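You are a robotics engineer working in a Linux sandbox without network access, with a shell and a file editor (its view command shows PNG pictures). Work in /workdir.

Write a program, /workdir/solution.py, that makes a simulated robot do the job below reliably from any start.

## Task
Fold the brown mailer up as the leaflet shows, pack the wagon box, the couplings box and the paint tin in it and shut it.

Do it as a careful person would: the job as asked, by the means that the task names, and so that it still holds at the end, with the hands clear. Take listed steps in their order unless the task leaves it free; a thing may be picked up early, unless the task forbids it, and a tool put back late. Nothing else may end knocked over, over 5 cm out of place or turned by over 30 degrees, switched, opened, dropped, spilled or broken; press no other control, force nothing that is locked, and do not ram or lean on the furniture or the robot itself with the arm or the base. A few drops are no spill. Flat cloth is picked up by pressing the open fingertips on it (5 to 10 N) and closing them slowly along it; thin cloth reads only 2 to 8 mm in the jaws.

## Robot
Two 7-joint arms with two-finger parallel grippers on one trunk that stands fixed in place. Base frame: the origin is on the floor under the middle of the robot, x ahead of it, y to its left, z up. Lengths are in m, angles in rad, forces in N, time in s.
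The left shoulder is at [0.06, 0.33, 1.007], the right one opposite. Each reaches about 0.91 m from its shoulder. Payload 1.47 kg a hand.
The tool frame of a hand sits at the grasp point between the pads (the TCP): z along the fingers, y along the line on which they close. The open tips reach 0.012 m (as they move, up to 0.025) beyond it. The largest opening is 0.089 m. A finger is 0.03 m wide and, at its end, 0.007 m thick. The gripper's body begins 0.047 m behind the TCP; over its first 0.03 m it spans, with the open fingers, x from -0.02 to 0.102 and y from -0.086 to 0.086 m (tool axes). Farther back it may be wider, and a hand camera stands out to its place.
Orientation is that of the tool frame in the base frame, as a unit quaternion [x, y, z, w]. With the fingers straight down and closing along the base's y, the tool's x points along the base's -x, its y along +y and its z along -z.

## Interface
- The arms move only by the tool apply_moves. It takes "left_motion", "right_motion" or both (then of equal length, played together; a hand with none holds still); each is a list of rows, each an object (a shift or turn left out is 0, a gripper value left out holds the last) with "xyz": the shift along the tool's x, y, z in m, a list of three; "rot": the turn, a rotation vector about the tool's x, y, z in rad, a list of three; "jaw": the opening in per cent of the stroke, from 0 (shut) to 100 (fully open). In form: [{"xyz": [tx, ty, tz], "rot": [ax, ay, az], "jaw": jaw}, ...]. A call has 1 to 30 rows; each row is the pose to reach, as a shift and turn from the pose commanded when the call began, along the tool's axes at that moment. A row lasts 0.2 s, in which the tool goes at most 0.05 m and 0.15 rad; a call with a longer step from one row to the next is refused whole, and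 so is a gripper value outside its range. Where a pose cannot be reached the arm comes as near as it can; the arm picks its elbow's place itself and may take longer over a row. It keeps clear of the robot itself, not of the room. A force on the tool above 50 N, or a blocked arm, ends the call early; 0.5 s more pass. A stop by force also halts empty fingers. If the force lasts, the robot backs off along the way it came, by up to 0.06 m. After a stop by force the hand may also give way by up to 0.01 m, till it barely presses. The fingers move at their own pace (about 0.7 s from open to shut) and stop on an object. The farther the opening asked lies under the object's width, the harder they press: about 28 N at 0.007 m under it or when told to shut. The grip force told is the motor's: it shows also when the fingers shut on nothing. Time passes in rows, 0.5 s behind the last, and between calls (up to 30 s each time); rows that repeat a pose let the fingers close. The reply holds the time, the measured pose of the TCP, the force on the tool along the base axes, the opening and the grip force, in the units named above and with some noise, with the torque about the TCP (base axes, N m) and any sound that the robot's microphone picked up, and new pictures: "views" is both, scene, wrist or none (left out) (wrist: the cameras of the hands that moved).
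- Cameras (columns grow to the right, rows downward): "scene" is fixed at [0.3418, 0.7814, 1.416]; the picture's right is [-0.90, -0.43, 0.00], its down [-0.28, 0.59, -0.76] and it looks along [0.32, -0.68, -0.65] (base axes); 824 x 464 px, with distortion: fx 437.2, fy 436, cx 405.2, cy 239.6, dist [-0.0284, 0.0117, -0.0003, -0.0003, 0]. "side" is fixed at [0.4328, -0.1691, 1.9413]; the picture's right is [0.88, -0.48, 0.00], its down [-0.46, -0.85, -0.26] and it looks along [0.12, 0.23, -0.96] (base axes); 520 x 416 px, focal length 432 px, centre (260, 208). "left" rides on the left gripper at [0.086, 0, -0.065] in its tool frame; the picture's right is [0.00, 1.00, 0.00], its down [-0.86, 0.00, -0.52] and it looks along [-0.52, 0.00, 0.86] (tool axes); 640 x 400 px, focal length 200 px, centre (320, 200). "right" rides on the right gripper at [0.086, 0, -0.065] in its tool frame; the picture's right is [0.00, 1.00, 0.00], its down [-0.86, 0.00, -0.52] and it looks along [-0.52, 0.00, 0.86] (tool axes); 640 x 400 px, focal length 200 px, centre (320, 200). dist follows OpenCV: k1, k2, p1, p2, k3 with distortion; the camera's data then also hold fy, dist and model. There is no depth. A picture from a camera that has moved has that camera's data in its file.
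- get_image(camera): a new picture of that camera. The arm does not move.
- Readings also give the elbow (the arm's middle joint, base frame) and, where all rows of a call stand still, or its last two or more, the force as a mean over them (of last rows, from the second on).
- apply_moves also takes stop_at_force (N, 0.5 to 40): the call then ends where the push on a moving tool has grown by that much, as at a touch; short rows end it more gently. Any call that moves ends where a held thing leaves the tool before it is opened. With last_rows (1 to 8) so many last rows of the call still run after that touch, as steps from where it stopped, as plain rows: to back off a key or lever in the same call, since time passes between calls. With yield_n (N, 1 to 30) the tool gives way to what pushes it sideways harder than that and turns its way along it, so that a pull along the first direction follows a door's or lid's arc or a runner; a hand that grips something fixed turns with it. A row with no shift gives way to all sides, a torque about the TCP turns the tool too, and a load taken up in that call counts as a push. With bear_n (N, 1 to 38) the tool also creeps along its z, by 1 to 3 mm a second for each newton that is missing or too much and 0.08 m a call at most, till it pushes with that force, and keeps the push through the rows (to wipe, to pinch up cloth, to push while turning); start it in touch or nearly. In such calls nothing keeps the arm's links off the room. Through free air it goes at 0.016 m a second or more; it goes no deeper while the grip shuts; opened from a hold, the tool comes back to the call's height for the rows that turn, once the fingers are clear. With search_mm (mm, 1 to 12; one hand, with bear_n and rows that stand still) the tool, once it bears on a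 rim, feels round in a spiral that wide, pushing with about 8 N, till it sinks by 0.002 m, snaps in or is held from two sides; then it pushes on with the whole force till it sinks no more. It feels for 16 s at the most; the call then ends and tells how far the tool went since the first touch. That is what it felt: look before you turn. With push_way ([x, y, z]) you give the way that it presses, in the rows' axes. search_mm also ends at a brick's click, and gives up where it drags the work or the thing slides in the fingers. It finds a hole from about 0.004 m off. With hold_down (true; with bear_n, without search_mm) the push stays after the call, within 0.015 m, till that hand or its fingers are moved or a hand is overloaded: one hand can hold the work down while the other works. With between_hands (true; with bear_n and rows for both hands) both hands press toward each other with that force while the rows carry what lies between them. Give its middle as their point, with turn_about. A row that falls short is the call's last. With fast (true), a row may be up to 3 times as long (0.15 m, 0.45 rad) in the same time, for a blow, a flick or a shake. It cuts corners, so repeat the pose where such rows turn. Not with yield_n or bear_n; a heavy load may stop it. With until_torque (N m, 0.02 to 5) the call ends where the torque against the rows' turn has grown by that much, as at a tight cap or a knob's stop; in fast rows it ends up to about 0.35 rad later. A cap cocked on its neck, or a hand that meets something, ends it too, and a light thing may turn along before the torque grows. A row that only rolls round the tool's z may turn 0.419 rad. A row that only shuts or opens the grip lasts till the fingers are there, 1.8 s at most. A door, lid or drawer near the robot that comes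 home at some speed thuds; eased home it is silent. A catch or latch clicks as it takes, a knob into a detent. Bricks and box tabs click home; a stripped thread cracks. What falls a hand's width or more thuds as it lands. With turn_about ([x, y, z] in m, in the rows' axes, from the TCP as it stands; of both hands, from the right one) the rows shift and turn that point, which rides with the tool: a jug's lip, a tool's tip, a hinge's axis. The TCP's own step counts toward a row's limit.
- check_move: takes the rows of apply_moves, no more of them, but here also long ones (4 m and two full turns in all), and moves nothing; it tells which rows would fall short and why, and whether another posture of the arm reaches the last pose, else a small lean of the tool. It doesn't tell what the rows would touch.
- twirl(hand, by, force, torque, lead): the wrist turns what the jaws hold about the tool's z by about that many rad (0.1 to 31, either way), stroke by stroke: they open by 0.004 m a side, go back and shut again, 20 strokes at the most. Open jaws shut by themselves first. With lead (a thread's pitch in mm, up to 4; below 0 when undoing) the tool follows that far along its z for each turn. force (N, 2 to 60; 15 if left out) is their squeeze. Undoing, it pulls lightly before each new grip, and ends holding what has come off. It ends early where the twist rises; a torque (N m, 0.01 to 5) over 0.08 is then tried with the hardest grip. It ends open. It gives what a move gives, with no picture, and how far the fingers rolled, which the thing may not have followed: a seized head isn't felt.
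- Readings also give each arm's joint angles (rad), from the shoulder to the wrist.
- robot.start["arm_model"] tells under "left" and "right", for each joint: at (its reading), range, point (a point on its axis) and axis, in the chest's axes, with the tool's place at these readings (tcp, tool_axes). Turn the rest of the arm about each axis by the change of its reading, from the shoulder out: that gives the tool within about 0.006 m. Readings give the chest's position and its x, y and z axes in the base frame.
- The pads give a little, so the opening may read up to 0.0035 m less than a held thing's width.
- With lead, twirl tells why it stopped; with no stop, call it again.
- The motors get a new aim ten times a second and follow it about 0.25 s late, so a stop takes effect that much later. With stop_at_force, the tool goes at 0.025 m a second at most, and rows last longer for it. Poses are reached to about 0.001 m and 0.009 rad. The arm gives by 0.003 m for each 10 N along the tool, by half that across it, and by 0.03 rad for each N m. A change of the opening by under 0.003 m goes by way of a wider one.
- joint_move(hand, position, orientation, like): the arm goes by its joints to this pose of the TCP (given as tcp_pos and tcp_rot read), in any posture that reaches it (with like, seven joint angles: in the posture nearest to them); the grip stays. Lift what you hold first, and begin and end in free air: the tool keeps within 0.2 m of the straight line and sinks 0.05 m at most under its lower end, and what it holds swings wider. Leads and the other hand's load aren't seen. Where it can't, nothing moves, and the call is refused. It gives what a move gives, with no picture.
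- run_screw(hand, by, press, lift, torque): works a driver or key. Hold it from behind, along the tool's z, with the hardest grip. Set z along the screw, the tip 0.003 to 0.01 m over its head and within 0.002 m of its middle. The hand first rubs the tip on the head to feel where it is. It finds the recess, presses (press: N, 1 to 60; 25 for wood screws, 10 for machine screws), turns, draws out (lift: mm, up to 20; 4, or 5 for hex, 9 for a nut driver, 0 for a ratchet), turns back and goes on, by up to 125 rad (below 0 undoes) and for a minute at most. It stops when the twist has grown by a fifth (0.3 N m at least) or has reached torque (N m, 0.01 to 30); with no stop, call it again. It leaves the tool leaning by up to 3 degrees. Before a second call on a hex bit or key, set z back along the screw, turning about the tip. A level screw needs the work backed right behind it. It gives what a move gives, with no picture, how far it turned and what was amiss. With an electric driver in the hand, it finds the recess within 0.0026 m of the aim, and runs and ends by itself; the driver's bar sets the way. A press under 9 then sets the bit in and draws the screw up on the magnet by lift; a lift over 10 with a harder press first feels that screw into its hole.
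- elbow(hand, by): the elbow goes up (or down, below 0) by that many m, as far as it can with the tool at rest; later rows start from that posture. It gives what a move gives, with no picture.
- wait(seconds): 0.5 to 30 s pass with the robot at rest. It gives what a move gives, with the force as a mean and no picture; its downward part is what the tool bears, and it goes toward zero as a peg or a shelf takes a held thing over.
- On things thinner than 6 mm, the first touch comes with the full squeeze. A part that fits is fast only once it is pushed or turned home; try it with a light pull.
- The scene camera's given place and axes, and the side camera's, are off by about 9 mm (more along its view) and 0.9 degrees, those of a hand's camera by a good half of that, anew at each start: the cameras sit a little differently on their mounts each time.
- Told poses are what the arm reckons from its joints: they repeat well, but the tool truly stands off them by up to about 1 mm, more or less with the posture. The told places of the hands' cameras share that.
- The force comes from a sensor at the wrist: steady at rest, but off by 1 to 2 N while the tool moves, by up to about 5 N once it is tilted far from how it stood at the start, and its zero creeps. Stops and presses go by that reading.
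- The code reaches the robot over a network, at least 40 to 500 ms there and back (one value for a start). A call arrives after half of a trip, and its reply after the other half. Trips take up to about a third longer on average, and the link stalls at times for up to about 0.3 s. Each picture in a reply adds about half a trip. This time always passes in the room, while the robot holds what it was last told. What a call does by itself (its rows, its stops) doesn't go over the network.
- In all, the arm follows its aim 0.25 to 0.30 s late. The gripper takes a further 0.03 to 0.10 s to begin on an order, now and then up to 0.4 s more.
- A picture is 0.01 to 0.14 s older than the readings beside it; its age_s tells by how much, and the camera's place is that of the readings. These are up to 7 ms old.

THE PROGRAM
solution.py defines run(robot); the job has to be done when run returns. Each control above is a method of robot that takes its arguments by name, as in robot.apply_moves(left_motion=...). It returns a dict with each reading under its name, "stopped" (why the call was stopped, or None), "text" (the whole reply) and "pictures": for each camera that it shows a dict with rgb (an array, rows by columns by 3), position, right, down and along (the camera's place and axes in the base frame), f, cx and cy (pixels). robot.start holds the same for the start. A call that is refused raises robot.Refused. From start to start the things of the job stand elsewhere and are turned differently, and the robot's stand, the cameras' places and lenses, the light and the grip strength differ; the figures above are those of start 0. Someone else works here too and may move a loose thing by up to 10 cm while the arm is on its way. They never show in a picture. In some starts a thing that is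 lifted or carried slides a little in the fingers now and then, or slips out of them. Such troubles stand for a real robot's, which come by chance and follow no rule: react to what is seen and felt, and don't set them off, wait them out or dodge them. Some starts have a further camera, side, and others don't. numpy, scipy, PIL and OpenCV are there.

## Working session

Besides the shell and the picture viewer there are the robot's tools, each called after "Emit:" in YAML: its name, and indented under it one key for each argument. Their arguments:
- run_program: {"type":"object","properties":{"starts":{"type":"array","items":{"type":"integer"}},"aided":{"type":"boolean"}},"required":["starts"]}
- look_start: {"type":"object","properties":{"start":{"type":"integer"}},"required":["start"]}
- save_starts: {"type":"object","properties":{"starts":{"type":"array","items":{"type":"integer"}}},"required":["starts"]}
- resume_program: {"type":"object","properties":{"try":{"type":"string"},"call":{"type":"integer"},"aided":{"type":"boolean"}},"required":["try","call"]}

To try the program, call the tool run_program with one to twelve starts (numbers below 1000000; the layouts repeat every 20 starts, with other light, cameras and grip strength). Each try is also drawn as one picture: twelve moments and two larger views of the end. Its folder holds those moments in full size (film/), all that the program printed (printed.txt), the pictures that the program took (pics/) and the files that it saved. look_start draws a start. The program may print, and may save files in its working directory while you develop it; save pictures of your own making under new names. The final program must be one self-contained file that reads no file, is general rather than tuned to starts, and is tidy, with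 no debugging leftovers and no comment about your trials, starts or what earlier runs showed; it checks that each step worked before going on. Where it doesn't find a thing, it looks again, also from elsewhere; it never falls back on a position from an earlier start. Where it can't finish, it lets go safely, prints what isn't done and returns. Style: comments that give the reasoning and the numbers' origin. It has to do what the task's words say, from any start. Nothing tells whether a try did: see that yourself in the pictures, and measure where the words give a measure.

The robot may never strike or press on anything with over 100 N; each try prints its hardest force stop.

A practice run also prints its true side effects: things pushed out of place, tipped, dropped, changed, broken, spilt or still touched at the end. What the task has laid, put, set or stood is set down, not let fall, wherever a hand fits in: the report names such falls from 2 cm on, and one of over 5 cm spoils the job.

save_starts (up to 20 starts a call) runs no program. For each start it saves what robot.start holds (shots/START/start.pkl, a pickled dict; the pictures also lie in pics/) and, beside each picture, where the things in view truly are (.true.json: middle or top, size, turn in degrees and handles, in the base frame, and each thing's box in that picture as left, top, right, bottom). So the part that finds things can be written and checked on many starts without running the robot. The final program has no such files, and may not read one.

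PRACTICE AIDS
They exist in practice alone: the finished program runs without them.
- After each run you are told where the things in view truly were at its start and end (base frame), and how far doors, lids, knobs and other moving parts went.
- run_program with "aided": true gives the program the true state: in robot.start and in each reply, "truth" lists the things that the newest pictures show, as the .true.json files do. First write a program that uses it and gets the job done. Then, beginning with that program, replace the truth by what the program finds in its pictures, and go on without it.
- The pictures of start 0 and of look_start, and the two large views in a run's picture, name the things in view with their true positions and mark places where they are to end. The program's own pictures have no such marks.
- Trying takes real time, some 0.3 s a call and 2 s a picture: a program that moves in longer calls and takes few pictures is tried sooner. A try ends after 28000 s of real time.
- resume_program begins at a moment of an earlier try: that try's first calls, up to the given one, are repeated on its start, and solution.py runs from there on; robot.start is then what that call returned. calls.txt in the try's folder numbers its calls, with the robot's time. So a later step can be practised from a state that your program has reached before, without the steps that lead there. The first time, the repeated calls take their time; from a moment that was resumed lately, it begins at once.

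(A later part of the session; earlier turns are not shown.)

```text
truly, at the start (base frame, m): brown mailer middle [0.358, 0.165, 0.741], turned -62.0 degrees; wagon box middle [0.498, -0.169, 0.761], turned -76.0 degrees; brown mailer inside top [0.361, 0.167, 0.743], turned -62.0 degrees; couplings box middle [0.421, -0.192, 0.756], turned -87.0 degrees; paint tin middle [0.344, -0.185, 0.761], turned -80.0 degrees; brown mailer back wall middle [0.435, 0.206, 0.741], turned to -0.0 degrees (shut 90.0, open 0.0); brown mailer lid middle [0.51, 0.246, 0.741], turned to -0.0 degrees (shut 90.0, open 0.0); brown mailer right back ear middle [0.487, 0.104, 0.741], turned to 0.0 degrees (shut 90.0, open 0.0); brown mailer left back ear middle [0.38, 0.307, 0.741], turned to 0.0 degrees (shut 90.0, open 0.0); brown mailer right outer wall middle [0.416, 0.055, 0.741], turned to -0.0 degrees (shut 90.0, open 0.0); brown mailer right lid wing middle [0.559, 0.154, 0.741], turned to 0.0 degrees (shut 90.0, open 0.0); brown mailer left outer wall middle [0.3, 0.275, 0.741], turned to -0.0 degrees (shut 90.0, open 0.0); brown mailer left lid wing middle [0.462, 0.338, 0.741], turned to 0.0 degrees (shut 90.0, open 0.0); brown mailer front wall middle [0.281, 0.125, 0.741], turned to 0.0 degrees (shut 90.0, open 0.0); brown mailer right wall top middle [0.431, 0.026, 0.741], turned to 0.0 degrees (shut 90.0, open 0.0); brown mailer left wall top middle [0.284, 0.305, 0.741], turned to 0.0 degrees (shut 90.0, open 0.0)
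truly, at the end (base frame, m): brown mailer middle [0.392, 0.131, 0.741], turned -90.0 degrees; wagon box middle [0.376, 0.152, 0.758], turned -90.0 degrees; brown mailer inside top [0.396, 0.131, 0.743], turned -90.0 degrees; couplings box middle [0.42, 0.152, 0.753], turned 90.0 degrees; paint tin middle [0.394, 0.077, 0.758], turned -17.0 degrees; brown mailer right wall top middle [0.392, 0.041, 0.803], turned to 86.9 degrees (shut 90.0, open 0.0); brown mailer left wall top middle [0.392, 0.221, 0.803], turned to 88.1 degrees (shut 90.0, open 0.0); goods board middle [0.424, -0.181, 0.743], turned -80.0 degrees; brown mailer right outer wall middle [0.392, 0.037, 0.772], turned to 89.5 degrees (shut 90.0, open 0.0); brown mailer right back ear middle [0.425, 0.041, 0.772], turned to 89.5 degrees (shut 90.0, open 0.0); brown mailer right lid wing middle [0.397, 0.049, 0.779], turned to 88.9 degrees (shut 90.0, open 0.0); brown mailer left back ear middle [0.426, 0.221, 0.772], turned to 89.5 degrees (shut 90.0, open 0.0); brown mailer right inner wall middle [0.392, 0.045, 0.773], turned to 92.4 degrees (shut 90.0, open 0.0); brown mailer left outer wall middle [0.392, 0.225, 0.772], turned to 89.5 degrees (shut 90.0, open 0.0); brown mailer left lid wing middle [0.398, 0.213, 0.779], turned to 88.9 degrees (shut 90.0, open 0.0); brown mailer right front ear middle [0.357, 0.041, 0.773], turned to 89.4 degrees (shut 90.0, open 0.0)
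truly, parts that move: brown mailer back wall turns from 90 (shut) to 0 (open) degrees: -0 at the start, -0 to 133 on the way, 85.8 at the end; brown mailer lid turns from 90 (shut) to 0 (open) degrees: -0 at the start, -51.8 to 95.1 on the way, 95.1 at the end; brown mailer right back ear turns from 90 (shut) to 0 (open) degrees: 0 at the start, 0 to 146.1 on the way, 89.5 at the end; brown mailer left back ear turns from 90 (shut) to 0 (open) degrees: 0 at the start, 0 to 145.8 on the way, 89.5 at the end; brown mailer right outer wall turns from 90 (shut) to 0 (open) degrees: -0 at the start, -0.1 to 90.4 on the way, 89.5 at the end; brown mailer right lid wing turns from 90 (shut) to 0 (open) degrees: 0 at the start, 0 to 111.3 on the way, 88.9 at the end; brown mailer left outer wall turns from 90 (shut) to 0 (open) degrees: -0 at the start, -0 to 90.4 on the way, 89.5 at the end; brown mailer left lid wing turns from 90 (shut) to 0 (open) degrees: 0 at the start, 0 to 110.2 on the way, 88.9 at the end
The mailer is folded, packed and shut.

start 77: the program ran to its end; ended at 809 s after 358 calls; force stops 0; side effects: none; picture: runs/061_start77/film.png
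truly, at the start (base frame, m): brown mailer middle [0.363, 0.113, 0.741], turned -57.0 degrees; wagon box middle [0.628, -0.256, 0.761], turned -147.0 degrees; brown mailer inside top [0.367, 0.116, 0.743], turned -57.0 degrees; couplings box middle [0.58, -0.191, 0.756], turned -158.0 degrees; paint tin middle [0.562, -0.115, 0.761], turned -151.0 degrees; brown mailer back wall middle [0.436, 0.161, 0.741], turned to -0.0 degrees (shut 90.0, open 0.0); brown mailer right back ear middle [0.498, 0.064, 0.741], turned to 0.0 degrees (shut 90.0, open 0.0); brown mailer right outer wall middle [0.431, 0.01, 0.741], turned to -0.0 degrees (shut 90.0, open 0.0); brown mailer right lid wing middle [0.565, 0.121, 0.741], turned to 0.0 degrees (shut 90.0, open 0.0); brown mailer lid middle [0.507, 0.208, 0.741], turned to -0.0 degrees (shut 90.0, open 0.0); brown mailer right wall top middle [0.45, -0.019, 0.741], turned to 0.0 degrees (shut 90.0, open 0.0); brown mailer right inner wall middle [0.468, -0.046, 0.741], turned to 0.0 degrees (shut 90.0, open 0.0); brown mailer front wall middle [0.291, 0.066, 0.741], turned to 0.0 degrees (shut 90.0, open 0.0); brown mailer right front ear middle [0.355, -0.03, 0.741], turned to -0.0 degrees (shut 90.0, open 0.0); brown mailer left back ear middle [0.372, 0.256, 0.741], turned to 0.0 degrees (shut 90.0, open 0.0); brown mailer left lid wing middle [0.451, 0.296, 0.741], turned to 0.0 degrees (shut 90.0, open 0.0)
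truly, at the end (base frame, m): brown mailer middle [0.398, 0.137, 0.741], turned -87.0 degrees; wagon box middle [0.375, 0.16, 0.758], turned -88.0 degrees; brown mailer inside top [0.402, 0.137, 0.743], turned -87.0 degrees; couplings box middle [0.421, 0.161, 0.753], turned 92.0 degrees; paint tin middle [0.397, 0.084, 0.758], turned -81.0 degrees; brown mailer right wall top middle [0.402, 0.046, 0.803], turned to 90.0 degrees (shut 90.0, open 0.0); brown mailer left wall top middle [0.394, 0.227, 0.802], turned to 91.4 degrees (shut 90.0, open 0.0); brown mailer right outer wall middle [0.402, 0.043, 0.772], turned to 89.5 degrees (shut 90.0, open 0.0); brown mailer left back ear middle [0.426, 0.228, 0.772], turned to 89.5 degrees (shut 90.0, open 0.0); brown mailer right lid wing middle [0.406, 0.054, 0.778], turned to 89.0 degrees (shut 90.0, open 0.0); brown mailer right back ear middle [0.434, 0.048, 0.772], turned to 89.5 degrees (shut 90.0, open 0.0); brown mailer right inner wall middle [0.402, 0.05, 0.773], turned to 89.4 degrees (shut 90.0, open 0.0); brown mailer left outer wall middle [0.394, 0.23, 0.772], turned to 89.5 degrees (shut 90.0, open 0.0); brown mailer left lid wing middle [0.398, 0.219, 0.778], turned to 89.0 degrees (shut 90.0, open 0.0); brown mailer right front ear middle [0.368, 0.045, 0.773], turned to 89.5 degrees (shut 90.0, open 0.0); brown mailer left inner wall middle [0.394, 0.223, 0.772], turned to 87.9 degrees (shut 90.0, open 0.0)
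truly, parts that move: brown mailer back wall turns from 90 (shut) to 0 (open) degrees: -0 at the start, -0 to 130.9 on the way, 87.8 at the end; brown mailer right back ear turns from 90 (shut) to 0 (open) degrees: 0 at the start, 0 to 145.2 on the way, 89.5 at the end; brown mailer right outer wall turns from 90 (shut) to 0 (open) degrees: -0 at the start, -0.1 to 90.4 on the way, 89.5 at the end; brown mailer right lid wing turns from 90 (shut) to 0 (open) degrees: 0 at the start, 0 to 110.9 on the way, 89 at the end; brown mailer lid turns from 90 (shut) to 0 (open) degrees: -0 at the start, -52.2 to 94.6 on the way, 94.6 at the end; brown mailer right wall top turns from 90 (shut) to 0 (open) degrees: 0 at the start, 0 to 99.3 on the way, 90 at the end; brown mailer right inner wall turns from 90 (shut) to 0 (open) degrees: 0 at the start, 0 to 107.9 on the way, 89.4 at the end; brown mailer front wall turns from 90 (shut) to 0 (open) degrees: 0 at the start, 0 to 134.5 on the way, 85.2 at the end
The mailer is folded, packed and shut.

start 79: the program ran to its end; ended at 704 s after 342 calls; force stops 0; side effects: none; picture: runs/061_start79/film.png
truly, at the start (base frame, m): brown mailer middle [0.435, 0.173, 0.741], turned -114.0 degrees; wagon box middle [0.574, -0.288, 0.761], turned 117.0 degrees; brown mailer inside top [0.439, 0.171, 0.743], turned -114.0 degrees; couplings box middle [0.643, -0.247, 0.756], turned 106.0 degrees; paint tin middle [0.72, -0.235, 0.761], turned 113.0 degrees; brown mailer front wall middle [0.355, 0.208, 0.741], turned to 0.0 degrees (shut 90.0, open 0.0); brown mailer back wall middle [0.515, 0.138, 0.741], turned to -0.0 degrees (shut 90.0, open 0.0); brown mailer left outer wall middle [0.485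, 0.286, 0.741], turned to -0.0 degrees (shut 90.0, open 0.0); brown mailer right outer wall middle [0.385, 0.059, 0.741], turned to -0.0 degrees (shut 90.0, open 0.0); brown mailer left front ear middle [0.403, 0.313, 0.741], turned to -0.0 degrees (shut 90.0, open 0.0); brown mailer right front ear middle [0.31, 0.102, 0.741], turned to -0.0 degrees (shut 90.0, open 0.0); brown mailer left back ear middle [0.56, 0.244, 0.741], turned to 0.0 degrees (shut 90.0, open 0.0); brown mailer left wall top middle [0.498, 0.317, 0.741], turned to 0.0 degrees (shut 90.0, open 0.0); brown mailer right back ear middle [0.467, 0.033, 0.741], turned to 0.0 degrees (shut 90.0, open 0.0); brown mailer right wall top middle [0.371, 0.028, 0.741], turned to 0.0 degrees (shut 90.0, open 0.0); brown mailer left inner wall middle [0.512, 0.348, 0.741], turned to 0.0 degrees (shut 90.0, open 0.0)
truly, at the end (base frame, m): brown mailer middle [0.414, 0.128, 0.741], turned -87.0 degrees; wagon box middle [0.397, 0.154, 0.758], turned -87.0 degrees; brown mailer inside top [0.418, 0.128, 0.743], turned -87.0 degrees; couplings box middle [0.443, 0.153, 0.753], turned -87.0 degrees; paint tin middle [0.413, 0.08, 0.758], turned -164.0 degrees; brown mailer right wall top middle [0.419, 0.038, 0.802], turned to 91.7 degrees (shut 90.0, open 0.0); brown mailer left wall top middle [0.409, 0.218, 0.802], turned to 93.1 degrees (shut 90.0, open 0.0); brown mailer right outer wall middle [0.419, 0.034, 0.772], turned to 89.5 degrees (shut 90.0, open 0.0); brown mailer left back ear middle [0.441, 0.219, 0.771], turned to 89.5 degrees (shut 90.0, open 0.0); brown mailer right lid wing middle [0.422, 0.046, 0.778], turned to 89.0 degrees (shut 90.0, open 0.0); brown mailer right back ear middle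 [0.451, 0.039, 0.771], turned to 89.5 degrees (shut 90.0, open 0.0); brown mailer right inner wall middle [0.418, 0.041, 0.772], turned to 87.6 degrees (shut 90.0, open 0.0); brown mailer left outer wall middle [0.408, 0.221, 0.772], turned to 89.5 degrees (shut 90.0, open 0.0); brown mailer right front ear middle [0.385, 0.036, 0.772], turned to 89.5 degrees (shut 90.0, open 0.0); brown mailer left lid wing middle [0.412, 0.21, 0.778], turned to 89.0 degrees (shut 90.0, open 0.0); brown mailer left inner wall middle [0.409, 0.214, 0.772], turned to 86.3 degrees (shut 90.0, open 0.0)
truly, parts that move: brown mailer front wall turns from 90 (shut) to 0 (open) degrees: 0 at the start, 0 to 134 on the way, 85.8 at the end; brown mailer back wall turns from 90 (shut) to 0 (open) degrees: -0 at the start, -0 to 132.8 on the way, 88.6 at the end; brown mailer left outer wall turns from 90 (shut) to 0 (open) degrees: -0 at the start, -0 to 90.4 on the way, 89.5 at the end; brown mailer right outer wall turns from 90 (shut) to 0 (open) degrees: -0 at the start, -0.1 to 90.4 on the way, 89.5 at the end; brown mailer left front ear turns from 90 (shut) to 0 (open) degrees: -0 at the start, -0 to 150.8 on the way, 89.5 at the end; brown mailer right front ear turns from 90 (shut) to 0 (open) degrees: -0 at the start, -0 to 150.1 on the way, 89.5 at the end; brown mailer left back ear turns from 90 (shut) to 0 (open) degrees: 0 at the start, 0 to 146.7 on the way, 89.5 at the end; brown mailer left wall top turns from 90 (shut) to 0 (open) degrees: 0 at the start, 0 to 93.2 on the way, 93.1 at the end
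Broke off: the left hand fell short
The mailer is folded, packed and shut.

start 73: the program ran to its end; ended at 592 s after 295 calls; force stops 2, the hardest at 58 N; side effects: none; picture: runs/061_start73/film.png
truly, at the start (base frame, m): brown mailer middle [0.341, 0.262, 0.741], turned -64.0 degrees; wagon box middle [0.448, -0.068, 0.761], turned -14.0 degrees; brown mailer inside top [0.345, 0.264, 0.743], turned -64.0 degrees; couplings box middle [0.433, -0.147, 0.756], turned -25.0 degrees; paint tin middle [0.39, -0.212, 0.761], turned -18.0 degrees; brown mailer back wall middle [0.42, 0.3, 0.741], turned to -0.0 degrees (shut 90.0, open 0.0); goods board middle [0.425, -0.139, 0.743], turned -18.0 degrees; brown mailer lid middle [0.497, 0.337, 0.741], turned to -0.0 degrees (shut 90.0, open 0.0); brown mailer right back ear middle [0.468, 0.196, 0.741], turned to 0.0 degrees (shut 90.0, open 0.0); brown mailer right lid wing middle [0.542, 0.243, 0.741], turned to 0.0 degrees (shut 90.0, open 0.0); brown mailer left back ear middle [0.369, 0.403, 0.741], turned to 0.0 degrees (shut 90.0, open 0.0); brown mailer left lid wing middle [0.452, 0.431, 0.741], turned to 0.0 degrees (shut 90.0, open 0.0); brown mailer right outer wall middle [0.395, 0.151, 0.741], turned to -0.0 degrees (shut 90.0, open 0.0); brown mailer tuck flap middle [0.571, 0.372, 0.741], turned to -0.0 degrees (shut 90.0, open 0.0); brown mailer left outer wall middle [0.288, 0.374, 0.741], turned to -0.0 degrees (shut 90.0, open 0.0); brown mailer right wall top middle [0.409, 0.12, 0.741], turned to 0.0 degrees (shut 90.0, open 0.0)
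truly, at the end (base frame, m): brown mailer middle [0.438, 0.248, 0.741], turned -92.0 degrees; wagon box middle [0.448, -0.068, 0.761], turned -14.0 degrees; brown mailer inside top [0.442, 0.247, 0.743], turned -92.0 degrees; couplings box middle [0.433, -0.147, 0.756], turned -25.0 degrees; paint tin middle [0.39, -0.212, 0.761], turned -18.0 degrees; brown mailer tuck flap middle [0.558, 0.243, 0.925], turned to 17.0 degrees (shut 90.0, open 0.0); brown mailer left lid wing middle [0.531, 0.349, 0.851], turned to 0.2 degrees (shut 90.0, open 0.0); brown mailer right lid wing middle [0.523, 0.14, 0.851], turned to 0.2 degrees (shut 90.0, open 0.0); brown mailer lid middle [0.527, 0.244, 0.85], turned to -22.8 degrees (shut 90.0, open 0.0); brown mailer right wall top middle [0.435, 0.157, 0.803], turned to 90.4 degrees (shut 90.0, open 0.0); brown mailer left back ear middle [0.475, 0.336, 0.773], turned to 90.3 degrees (shut 90.0, open 0.0); brown mailer left front ear middle [0.406, 0.338, 0.773], turned to 90.3 degrees (shut 90.0, open 0.0); brown mailer right outer wall middle [0.434, 0.154, 0.772], turned to 89.5 degrees (shut 90.0, open 0.0); brown mailer right front ear middle [0.4, 0.159, 0.773], turned to 89.4 degrees (shut 90.0, open 0.0); brown mailer right inner wall middle [0.435, 0.161, 0.772], turned to 88.9 degrees (shut 90.0, open 0.0); brown mailer right back ear middle [0.469, 0.156, 0.773], turned to 89.4 degrees (shut 90.0, open 0.0)
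truly, parts that move: brown mailer back wall turns from 90 (shut) to 0 (open) degrees: -0 at the start, -0 to 131.5 on the way, 84.2 at the end; brown mailer lid turns from 90 (shut) to 0 (open) degrees: -0 at the start, -52.2 to 28.5 on the way, -22.8 at the end; brown mailer right back ear turns from 90 (shut) to 0 (open) degrees: 0 at the start, 0 to 145.4 on the way, 89.4 at the end; brown mailer right lid wing turns from 90 (shut) to 0 (open) degrees: 0 at the start, 0 to 0.3 on the way, 0.2 at the end; brown mailer left back ear turns from 90 (shut) to 0 (open) degrees: 0 at the start, 0 to 146.7 on the way, 90.3 at the end; brown mailer left lid wing turns from 90 (shut) to 0 (open) degrees: 0 at the start, 0 to 0.2 on the way, 0.2 at the end; brown mailer right outer wall turns from 90 (shut) to 0 (open) degrees: -0 at the start, -0.1 to 90.3 on the way, 89.5 at the end; brown mailer tuck flap turns from 90 (shut) to 0 (open) degrees: -0 at the start, -0 to 41.2 on the way, 17 at the end
Broke off: stopped in row 5 (left hand): the force on the tool passed its limit at 58 N (the readings are from after the stop); the commanded pose is now the measured one
Stopped: four attempts failed. Not done: lock the left side wall; pack the goods; crease the lid's flaps; put the wings in; shut the lid.
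```

```bash
cd /workdir && ls && ./ls_ 061 | head -80
```

```text
__pycache__
c1.py
chk.py
exp.py
g1.py
g2.py
g3.py
g4.py
g5.py
g6.py
g7.py
g8.py
g9.py
geom_avg.py
kin.py
lay2.py
layout.py
lg
lh
lib0.py
lk.py
lq
ls_
lv.py
mk
ortho.py
ov.py
pics
reach.py
runs
shots
show_truth.py
slsim.py
smoke.py
solution.py
src
src_055
src_059
src_060
start0
tile.py
v1.py
v2.py
v3.py
v4.py
v5.py
vt.py
start60 lbo8 pg6T -> sl
start61 lbo6 pg6Td -> sl
start64 lbo6 pg4 -> sl
start66 lbo6 rfw3! pg4 -> sl
start69 lbo12 rbw2Ts rfw2 pg5T -> sl
start71 lbo6 rfw2 pg4 -> sl
start72 lbo6 rfw2 pg4 -> sl
start73 lbo6 rfw2 llsw4!!TfT -> llsw
start74 lbo6 rfw2 pg4 pwi2 -> sl
start75 lbo6 rfw2 pg4 -> sl
start77 lbo7 rfw2 pg4 pwi2 -> sl
start79 lbo6 rbw2Ts pg4 -> sl
```

```bash
cd /workdir && W=220 ./lh 061 73 "lock the left" | head -150
```

```text
STEP lock the left side wall call=186 t=382
raise t=403 L e[0 -1 0] F[-1 1 1] w20 R e[-5 4 16] F[0 0 19] w0 | bw=84 fw=86 lfe=76 liw=14 low=28 lwt=69 riw=88 rwt=91 M[1 2 2] 0 0
up t=406 L e[-2 0 1] F[-4 1 3] w62 R e[-5 4 16] F[0 0 19] w0 | fw=86 lbe=104 lfe=104 liw=10 low=34 lwt=111 riw=88 rwt=91 M[1 2 2] 0 0
mid t=408 L e[-1 1 2] F[-4 4 5] w53 R e[-5 4 16] F[1 0 20] w0 | fw=86 lbe=121 lfe=123 liw=10 low=41 lwt=109 riw=88 rwt=91 M[1 2 2] 0 0
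low t=410 L e[5 0 11] F[5 -12 33] w38 R e[-5 4 16] F[0 1 18] w0 | fw=85 lbe=109 lfe=107 liw=11 low=40 lwt=108 riw=88 rwt=91 M[1 2 2] 0 0
pinch t=412 L e[5 0 10] F[3 -11 28] w36 R e[-5 4 16] F[0 0 18] w0 | fw=85 lbe=106 lfe=104 liw=11 low=39 lwt=108 riw=88 rwt=91 M[1 2 2] 0 0
36.4 10.0
eased 30.0 11.5
RESUME stopped in row 4 (left hand): the force on the tool passed its limit a 1
RESUME stopped in row 5 (left hand): the force on the tool passed its limit a 1
TROUBLE stopped in row 5 (left hand): the force on the tool passed its limit at 58 N (the readings are from after the stop)
share 0.85 [9280, 9359, 9421]
LOOK v33 t=437 (439,247,739.2,-93) err[-0.2 0.2 0.4] front=85 back=85 lid=61 tuck=78 lfe=82 lbe=80 lo=45 lt=25 ro=88 rt=81 ri=99
raise t=457 R e[-5 4 16] F[-1 1 18] w0 | bw=84 fw=85 lbe=79 lfe=80 liw=6 lwt=82 riw=88 rwt=91 M[0 0 2] 0 0
up t=460 L e[-1 1 0] F[-1 0 2] w60 R e[-5 4 16] F[-1 1 18] w0 | bw=84 fw=85 lbe=101 lfe=101 liw=11 low=13 riw=88 rwt=91 M[0 0 2] 0 0
mid t=462 L e[0 0 0] F[-1 0 2] w48 R e[-5 4 16] F[-1 1 18] w0 | bw=84 fw=85 lbe=103 lfe=103 liw=11 low=6 riw=88 rwt=91 M[0 0 2] 0 0
low t=464 L e[3 1 4] F[7 -3 12] w16 R e[-5 4 16] F[-2 2 18] w0 | bw=84 fw=85 lbe=104 lfe=104 liw=29 riw=88 rwt=91 M[0 0 2] 0 0
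pinch t=465 L e[1 2 2] F[2 -1 6] w3 R e[-5 4 16] F[-2 1 18] w0 | bw=84 fw=84 lbe=92 lfe=92 liw=74 riw=88 rwt=91 M[-1 0 2] 0 0
3.2 8.6
eased 7.9 0.0
stroked t=469 L e[1 4 5] F[4 0 12] w3 R e[-5 4 16] F[-2 1 18] w0 | bw=85 fw=86 lbe=92 lfe=92 liw=76 riw=88 rwt=91 M[-1 0 2] 1 0
open t=470 R e[-6 4 16] F[-1 1 18] w0 | fw=86 lfe=91 liw=65 low=6 lwt=117 riw=88 rwt=91 M[-2 -1 2] 1 0
seat t=475 L e[-1 5 10] F[0 3 14] w0 R e[-6 4 16] F[0 1 18] w0 | bw=84 fw=85 liw=63 low=4 riw=88 rwt=91 M[-2 -1 2] 1 0
away t=478 R e[-6 4 16] F[0 0 19] w0 | bw=84 fw=84 l=-23 riw=89 rwt=91 M[-2 -1 2] 1 0
clicks 0
share 0.94 [9215, 9043, 8582]
LOOK v35 t=489 (439,248,739.2,-92) err[0.8 -0.1 0.1] front=84 back=86 lid=62 tuck=78 lt=81 li=99 ro=88 rt=81 ri=99
again t=508 R e[-6 5 16] F[-1 1 18] w0 | bw=84 fw=84 liw=65 low=6 riw=89 rwt=91 M[-1 0 2] 0 0
up t=509 R e[-6 5 16] F[-1 1 17] w0 | bw=84 fw=84 liw=65 low=6 riw=89 rwt=91 M[-1 0 2] 0 0
mid t=512 R e[-6 5 16] F[-1 1 18] w0 | bw=84 fw=84 liw=64 low=6 riw=89 rwt=91 M[-1 0 2] 0 0
low t=514 R e[-6 5 16] F[-1 1 18] w0 | bw=84 lbe=91 lfe=91 liw=61 low=7 lwt=121 riw=89 rwt=91 M[-1 0 2] 0 0
pinch t=515 L e[0 -2 -2] F[-2 0 0] w3 R e[-6 5 16] F[0 1 18] w0 | bw=84 lbe=91 lfe=91 liw=61 low=6 lwt=121 riw=89 rwt=91 M[-1 0 2] 0 0
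3.2 25.0
eased 7.9 0.0
stroked t=518 L e[-1 1 6] F[0 0 12] w8 R e[-6 5 16] F[-1 1 18] w0 | bw=84 liw=59 lwt=123 riw=89 rwt=91 M[-1 0 2] 0 0
open t=519 R e[-6 5 16] F[0 1 18] w0 | bw=84 liw=59 low=3 lwt=123 riw=89 rwt=91 M[-1 0 2] 0 0
seat t=524 L e[0 7 9] F[-1 5 14] w0 R e[-6 5 16] F[-1 1 18] w0 | bw=84 fw=86 liw=60 low=3 riw=89 rwt=91 M[0 -1 2] 0 0
away t=527 R e[-6 5 16] F[0 0 18] w0 | bw=84 fw=84 l=-23 riw=89 rwt=90 M[-1 -1 2] 0 0
clicks 0
share 0.94 [8539, 9130, 9282]
LOOK v37 t=537 (438,247,739.2,-92) err[0.1 0.3 0.1] front=84 back=85 lid=61 tuck=78 lt=81 li=99 ro=88 rt=81 ri=99
again t=556 R e[-6 4 16] F[1 0 19] w0 | bw=84 fw=84 liw=60 low=4 riw=89 rwt=90 M[-1 0 2] 0 0
up t=557 R e[-6 4 16] F[0 0 19] w0 | bw=84 fw=84 liw=60 low=4 riw=89 rwt=90 M[-1 0 2] 0 0
mid t=559 R e[-6 4 16] F[1 -1 19] w0 | bw=84 fw=84 liw=60 low=4 riw=89 rwt=90 M[-1 0 2] 0 0
low t=561 R e[-6 4 16] F[1 0 19] w0 | bw=84 lbe=92 lfe=92 liw=60 low=6 lwt=122 riw=89 rwt=90 M[-1 0 2] 0 0
pinch t=562 L e[0 -1 -2] F[-2 -1 0] w3 R e[-6 4 16] F[1 0 19] w0 | bw=84 lbe=91 lfe=91 liw=61 low=6 lwt=121 riw=89 rwt=90 M[-1 0 2] 0 0
3.2 25.6
eased 7.9 0.2
stroked t=565 L e[-1 2 6] F[-1 0 12] w8 R e[-6 4 16] F[1 0 18] w0 | bw=84 liw=60 lwt=123 riw=89 rwt=90 M[-1 0 2] 0 0
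open t=566 R e[-6 4 16] F[1 0 19] w0 | bw=84 fw=84 liw=59 low=3 riw=89 rwt=90 M[-1 0 2] 0 0
seat t=572 L e[0 6 9] F[0 5 14] w0 R e[-6 4 16] F[0 0 18] w0 | bw=84 fw=86 liw=60 riw=89 rwt=90 M[-1 0 2] 0 0
away t=574 R e[-6 4 16] F[0 0 19] w0 | bw=84 fw=84 l=-23 riw=89 rwt=90 M[-1 0 2] 0 0
clicks 0
share 0.93 [9365, 9190, 9341]
LOOK v39 t=587 (438,248,739.2,-92) err[0.5 0.1 0.1] front=84 back=86 lid=61 tuck=78 lt=81 li=99 ro=88 rt=81 ri=99
TROUBLE four attempts failed ['<lambda>:1571', 'lock_side:1483', 'attempt:1337']
21:15:19
```

```bash
cd /workdir && cat src/f_fold.py
```

```text
# ---------------------------------------------------------------------------------------------
# Folding the tray.
#
# A flap that lies flat leaves no gap for a finger. So a pad first pushes against its cut edge, along
# the card, and lifts it by friction. Let go, the flap springs back to a few mm over the table, and
# that is enough for a leaning finger to slide under it.


def parked(hand, R, w=0.0):
    """The waiting place: beside the flat blank's 221 and level with the top of the open lid."""
    return tip_at((SIDE[hand] * 260, -20, 220), R, w)


def ready(rig, **cameras):
    """Bring hands to their waiting places, each with its camera on the given side."""
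    rig.ready(**{hand: parked(hand, tool(camera)) for hand, camera in cameras.items()})


def leave(rig, hand, by):
    """Draw back along the fingers and go to the waiting place; the jaws stay as they are."""
    pose = rig.aim(hand)
    if hand in rig.pressing:
        rig.pressing.discard(hand)
        pose = shifted(rig.sensed(hand)._replace(w=pose.w), 8 * W)
    rig.go(**{hand: [pose, backed(pose, by), parked(hand, pose.R, pose.w)]})


def on_arc(hinge, out, angle, radius, behind=0.0):
    """A point of a flap that lay along `out` and is folded up by `angle`, or `behind` its mid plane."""
    return (np.asarray(hinge, float) + CARD / 2 * W + radius * (out * cos(angle) + W * sin(angle))
            + behind * (out * sin(angle) - W * cos(angle)))


def back_wall(rig):
    """Back wall, lid and tuck make one lever 226 long. Lifted at its end it takes under 1 N, and it
    folds where the moment is greatest, at the back wall's crease."""
    hinge = np.array([38, 56.5, 0])

    def pad(point, lean, w=OPEN):
        return tip_at(point, tool(U, lean, V), w, V)

    def arc(behind, *points):
        return [pad(on_arc(hinge, V, angle, radius, behind), lean) for angle, radius, lean in points]

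    # The holder stands on the right side wall and leans out of the lever's sweep.
    holder = tip_at((128, 8, CARD), tool(V, 48, U))
    ready(rig, left=U, right=V)
    rig.go([pad(hinge + 234 * V + z * W, 3.5) for z in (60, 8)], [backed(holder, 80), backed(holder, 25)])
    rig.press("right", holder, -22 * W + 2 * V); say(rig, 'held')
    # Down to the table behind the edge, and 6 into it, which the arm's give turns into 8 N.
    rig.go(left=[pad(hinge + v * V + z * W, 3.5) for v, z in ((233, 0), (228, -0.5), (224, -2), (220, -3))], step=3)
    say(rig, 'pushed')
    rig.go(left=arc(1.5, (1, 220, 4), (3, 220, 6), (8, 220, 9), (14, 219, 12), (21, 216, 15), (28, 212, 15)), step=15); say(rig, 28)
    rig.go(left=arc(1.5, (21, 217, 15), (12, 222, 9), (8, 234, 6), (1, 233, 6))); say(rig, 'off')
    # Under the edge, and over to 148 degrees; the crease gets 2 s to set there.
    rig.go(left=arc(0.5, (1, 218, 15), (8, 215, 17), (15, 213, 20), (25, 210, 22)), step=15); say(rig, 25)
    rig.go(left=arc(0.5, (40, 206, 25), (55, 205, 25), (72, 205, 25), (90, 205, 25)), step=30); say(rig, 90)
    way = arc(1.5, (105, 200, 20), (120, 200, 15), (134, 200, 10), (148, 200, 5))
    rig.go(left=way + way[-1:] * 10, step=30); say(rig, 'over')
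    # Back with the lever as it springs up, and off its top.
    way = arc(1.5, (125, 200, 5), (105, 200, 5), (88, 200, 5)) + [tip_at(on_arc(hinge, V, 78, 197), tool(U), OPEN)]
    rig.go(left=way + [backed(way[-1], 45), tip_at((-200, 50, 260), tool(U), OPEN)])
    leave(rig, "right", 100); say(rig, 'back')


def front_wall(rig):
    """This lever is only 61 long and takes 3.7 N. To lift that by friction the pad has to push with
    14 N, and the holder to press with twice that so that the blank stays."""
    hinge = np.array([52, -56.5, 0])

    def pad(point, lean, w=42):
        return tip_at(point, tool(-U, lean, -V), w, -V)

    def pushing(angle, lean, along, across):
        """The aim that puts these forces on the wall's edge."""
        edge = on_arc(hinge, -V, angle, 61, CARD / 2)
        force = along * (V * cos(angle) - W * sin(angle)) + across * (V * sin(angle) + W * cos(angle))
        return pad(edge + rig.give("right", edge, force), lean)

    # The holder presses in line with the push, leaning to the left to make room for the other hand.
    holder = tip_at((34, 18, CARD + 15 * sin(30)), tool(U, 30, -U))
    ready(rig, left=U, right=-U)
    rig.go([backed(holder, 150), backed(holder, 25)],
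           [pad(hinge - 69 * V + 120 * W + 150 * U, 7), pad(hinge - 69 * V + 8 * W, 7)])
    rig.press("left", holder, -27 * W - 5 * V); say(rig, 'held')
    held = rig.aim("left")
    braced = shifted(held, rig.give("left", holder.p, -5 * V))
    zero, push = rig.force("right"), 14.0
    way = [pad(hinge - 68 * V, 7), pad(hinge - 64 * V - 0.5 * W, 7), pushing(0, 7, 4, -4), pushing(0, 7, push, -6)]
    rig.go([held] * 3 + [braced], way, step=3)
    say(rig, 'pushed')
    for part in (((3, 7, 1),), ((7, 9, 2.5), (12, 13, 3.7)), ((18, 17, 3.7), (25, 22, 3.7))):
        push += np.clip(14 + (rig.force("right") - zero) @ V, -3, 5)  # make up what the sensor says is missing
        rig.go(right=[pushing(angle, lean, push, across) for angle, lean, across in part], step=7); say(rig, (part[-1][0], round(push)))
    rig.go(held, [pad(on_arc(hinge, -V, 20, 72), 30), pad(hinge - 72 * V + 3.5 * W, 40)]); say(rig, 'off')
    under = [pad(on_arc(hinge, -V, angle, radius, 1.5), 40) for angle, radius in ((15, 53), (30, 50), (45, 48))]
    rig.go(right=[pad(hinge - 56 * V + 3.5 * W, 40)] + under, step=8); say(rig, 'in')
    # The jaws close on the way over, so that the idle finger misses the holder.
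    way = [pad(on_arc(hinge, -V, angle, 48, 1.5), 38, w)
           for angle, w in ((60, 42), (75, 42), (90, 35), (105, 28), (120, 20), (137, 14))]
    rig.go(right=way + way[-1:] * 2, step=12); say(rig, 'over')
    way = [pad(on_arc(hinge, -V, angle, 52, 1.5), 35, 14) for angle in (120, 105, 90, 70)]
    rig.go(right=way + [pad((52, -110, 110), 30, 14)], step=20)
    leave(rig, "right", 30)
    leave(rig, "left", 150); say(rig, 'front')


def drag(rig, state, x, y):
    """Take the mailer by its raised tuck and draw it to `x`, `y`, square to the robot."""
    R, t = folded(dict(state, x=0, y=0, z=0, yaw=0))[list(PANELS).index("tuck")]
    tips = R @ [-10, 252, CARD / 2] + t  # 25 up the tuck from its crease
    # In line with the tuck, as far as the wrist, 170 mm up the hand, stays in reach.
    spare = 620 - np.hypot(*(tips - rig.shoulder("left"))[:2])
    lean = min(90 - state["tuck"], np.degrees(np.arcsin(np.clip(spare / 170, -0.1, 1))))
    grip = tip_at(tips, tool(-U, lean, V), 60)
    shift = rig.axes.T @ ([x, y, state["z"]] - rig.origin)
    turn = wrap(SQUARE - state["yaw"])
    ready(rig, left=-U, right=V)
    rig.go(left=[shifted(backed(grip, 50), -120 * U), backed(grip, 50), grip])
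    rig.go(left=[grip._replace(w=0)] * 2); say(rig, 'drag grip'); log(rig.sensed('left').w)
    # The right hand keeps its distance.
    rig.go(*[[Pose(rot(W, turn * t) @ pose.p + shift * t, rot(W, turn * t) @ pose.R, pose.w)
              for t in (0.25, 0.5, 0.75, 1)] for pose in (rig.aim("left"), rig.aim("right"))], step=25)
    rig.origin, rig.axes = rig.origin + rig.axes @ shift, rot(W, SQUARE)
    rig.go(left=[rig.aim("left")._replace(w=60)] * 2); say(rig, 'dragged')
    leave(rig, "left", 50)


def hold_base(rig, hand, u=30, lean=15):
    """Hold the base down from the hand's own side; 20 N give some 10 N of friction, twice what a fold takes."""
    out = SIDE[hand] * U
    holder = tip_at(u * out + (CARD + 15 * sin(lean)) * W, tool(out, lean, out))
    rig.go(**{hand: [backed(holder, 150), backed(holder, 25)]})
    rig.press(hand, holder, -20 * W)


def ear(rig, hand, end, wall):
    """Sweep an ear round its crease at u = 90 to about 145 degrees with the shut fingers, which lean out
    from under the lid. `end` is -1 for the front ear and 1 for the back one; its wall stands at `wall`."""
    side = SIDE[hand]
    straight = tool(V, 50, side * U)
    toward = unit([side, -0.27 if end < 0 else 0, 0])  # 15 degrees forward, past the back ear
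    R = tool(side * np.cross(W, toward), 50, toward)

    def tip(u, v, z=25, R=R):
        return tip_at((side * u, end * v, z), R)

    def go(*way, **options):
        rig.go(**{hand: way}, **options)

    behind = on_arc(56.5 * V, V, wall, 58)[1] + 21  # half a finger and 6 mm behind the ear's top
    go(tip(190, behind, 85, straight), tip(150, behind, 50, straight), *[tip(124, behind, 28, straight)] * 2)
    go(tip(122, 80, R=straight), tip(125, 58, R=straight), tip(115, 40), tip(95, 20), tip(75, 17),
       *[tip(60, 29)] * 8, step=14)
    say(rig, 'ear')
    go(tip(75, 19), tip(100, 19, 30), tip(125, 25, 45), tip(190, 40, 95), step=25); say(rig, 'off')


def lid_back(rig, state):
    """The lid stands in line with the back wall and would crowd the hands once that is upright. The right
    hand holds the wall upright by its ear, and the left bends the lid back by its tuck."""
    angle = state["back"]

    def on_ear(wall, w):
        turn = rot(U, wall - 90)
        return tip_at([90, 56.5, CARD / 2] + turn @ [0, -29, 33], turn @ tool(-V, 25, -V), w)  # the ear's middle

    def on_tuck(lid, tuck, w):
        crease = on_arc([-20, 56.5, 61], V, lid, LID)
        return tip_at(crease + 22 * (V * cos(tuck) + W * sin(tuck)), tool(-U, 90 - tuck, V), w)

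    ready(rig, left=-U, right=-V)
    start = on_ear(angle, 44)
    rig.go(right=[shifted(backed(start, 70), 60 * U - 20 * V), backed(start, 50), start]); say(rig, 'at ear')
    rig.go(right=[start._replace(w=0)] * 2); say(rig, 'grip'); log(rig.sensed('right').w)
    rig.pressing.add("right")
    pull = [on_ear(wall, 0) for wall in np.linspace(angle, 90, 5)]
    rig.go(right=pull + [shifted(pull[-1], rig.give("right", pull[-1].p, -8 * W))], step=6); say(rig, 'pulled')
    # The wall lags its ear by 4 degrees, and lid and tuck have come up with it.
    start = on_tuck(state["lid"] + 86 - angle, state["tuck"] + 86 - angle, 60)
    rig.go(left=[shifted(backed(start, 50), -120 * U), backed(start, 50), start]); say(rig, 'before')
    rig.go(left=[start._replace(w=0)] * 2)
    # Down to 35 degrees, from where the lid springs back to about 60.
    rig.go(left=[on_tuck(*p, 0) for p in ((80, 88), (65, 80), (50, 80), (35, 80), (35, 80))], step=20); say(rig, 'lid back')
    rig.go(left=[on_tuck(50, 80, 0), on_tuck(63, 80, 0)] + [on_tuck(63, 80, 60)] * 2, step=20); say(rig, 'off')
    leave(rig, "left", 50)
    rig.go(right=pull[:0:-1], step=6)
    rig.pressing.discard("right")
    rig.go(right=[pull[1]._replace(w=44)] * 2)
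    leave(rig, "right", 70); say(rig, 'released')


def side_axes(hand, lean, tilt=0):
    """The jaws across a side wall, the hand leant outward by `lean` and tilted forward, off the lid, by `tilt`."""
    return rot(np.cross(W, SIDE[hand] * U), lean) @ tool(V if hand == "left" else -V, tilt, -V)


def side_pad(hand, u, z, lean, w=OPEN, tilt=0):
    """The pose with the outer pad's tip at `u` and `z`."""
    out = SIDE[hand] * U
    return tip_at(u * out + z * W - tilt / 5 * V, side_axes(hand, lean, tilt), w, out)


def curl_side(rig, hand):
    """Lift a flat side wall by its edge at u = 221 and bend it in, so that it rests clear of the table."""
    def go(*way, **options):
        rig.go(**{hand: [side_pad(hand, *p) for p in way]}, **options)

    go((231, 40, 3.5), (231, 8, 3.5))
    go((230, 0, 3.5), (224, -0.5, 3.5), (219, -2, 3.5), (213, -3, 3.5), step=3); say(rig, 'pushed')
    # Round the crease at u = 93, 8 inside the edge's arc to keep up the push.
    go((213, 0, 4), (213, 6, 8), (212, 14, 15), (210, 22, 22), (207, 30, 30), (203, 38, 35), (198, 46, 38),
       (191, 55, 40), step=10)
    go((178, 72, 40), (162, 87, 40), (140, 100, 40), (118, 107, 40), step=15); say(rig, 'curl')
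    go((160, 95, 40), (200, 70, 40), (240, 55, 40)); say(rig, 'off')


def side_wall(rig, hand, rolled):
    """Raise a curled side wall, roll its inner half over the ears and press its tabs home. The other hand
    holds the base. `rolled` says that the wall has been rolled before and has sprung open again."""
    out, holder, first = SIDE[hand] * U, OTHER[hand], hand == "right"

    def pad(u, z, lean, w, tilt=0):
        return side_pad(hand, u, z, lean, w, tilt / 3 if first else tilt)

    def upper(angle, radius, lean, w):
        """The inner pad under the wall."""
        return tip_at(on_arc(93.2 * out, out, angle, radius), side_axes(hand, lean), w, -out)

    def on_ears(w, z):
        return tip_at(-96 * out + 3 * V + z * W, tool(-out), w)

    def go(*way, **options):
        rig.go(**{hand: way}, **options)

    # The inner wall fits only between upright front and back walls. Until one side is locked, the holder
    # rights them by pressing on the top edges of the two ears on its own side.
    if first:
        rig.unpress(holder, [tip_at(-50 * out + 85 * W, tool(-out, 15, -out)), on_ears(OPEN, 90), on_ears(OPEN, 72)])
        rig.settle(holder)
        rig.pressing.add(holder)
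        rig.go(**{holder: on_ears(OPEN, 60)}, step=4); say(rig, 'on ears')
    if rolled:
        go(pad(185, 75, 50, 85), pad(185, 75, 50, 85), pad(160, 50, 50, 85))
        go(pad(125, 22, 50, 85), pad(108, 25, 50, 80), step=18); say(rig, 'again')
    else:
        # In under the wall's end, 128 from its crease, from above, since the goods may stand close by.
        go(upper(28, 170, 40, 0), upper(11, 146, 40, 0))
        go(upper(11, 123, 40, 0), upper(18, 121, 42, 0), upper(30, 118, 45, 0), upper(45, 112, 48, 0),
           upper(60, 104, 50, 0), upper(75, 98, 50, 20), step=18); say(rig, 'raise')
    if first:
        for w, z in ((80, 56.5), (70, 53), (60, 50)):
            rig.go(**{holder: on_ears(w, z)}); say(rig, 'upright')
    # The outer pad keeps the outer wall upright at u = 95 while the hand rolls upright over it and the
    # jaws close: so the inner finger takes the inner wall over the top and down.
    go(*([] if rolled else [upper(90, 95, 50, 40), upper(102, 94, 50, 55)]), pad(96, 42, 50, 60, 10), step=14); say(rig, 'up')
    go(pad(95.5, 37, 35, 58, 18), pad(95.5, 34, 22, 54, 18), pad(95.5, 28, 10, 48, 18), step=5); say(rig, 'mid')
    go(pad(95.5, 22, 3, 42, 17), pad(95.5, 16, 0, 36, 15), pad(95.5, 13, 0, 28, 15), pad(95.5, 12, 0, 20, 15),
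       pad(95.5, 12, 0, 14, 15), step=5); say(rig, 'low')
    shut = pad(95, 14, 0, 10, 15)._replace(w=0)
    go(*[shut] * 4); say(rig, 'pinch'); log(rig.sensed(hand).w, rig.reading[hand + '_grasp_force'])
    # The three layers are 10 thick. A light grip strokes the inner wall down, so that its tabs find their slots.
    light = shut._replace(w=7.5)
    go(light, light); log('eased', rig.sensed(hand).w, rig.reading[hand + '_grasp_force'])
    go(*[shifted(light, rig.give(hand, light.p, -14 * W) - 3 * W)] * 2, step=3); say(rig, 'stroked')
    if first:
        leave(rig, holder, 60); say(rig, 'unheld')
    go(*[shut._replace(w=30)] * 3); say(rig, 'open')
    # A press on the wall's top, over the inner wall, clicks them home.
    top = tip_at(88 * out - 5 * V + 69 * W, side_axes(hand, 0, 15))
    go(*[backed(shut._replace(w=30), 70)] * 2, *[backed(top, 14)] * 2)
    rig.press(hand, top, -24 * W); say(rig, 'seat')
    leave(rig, hand, 40); say(rig, 'away')
    if not first:
        leave(rig, holder, 100)
```

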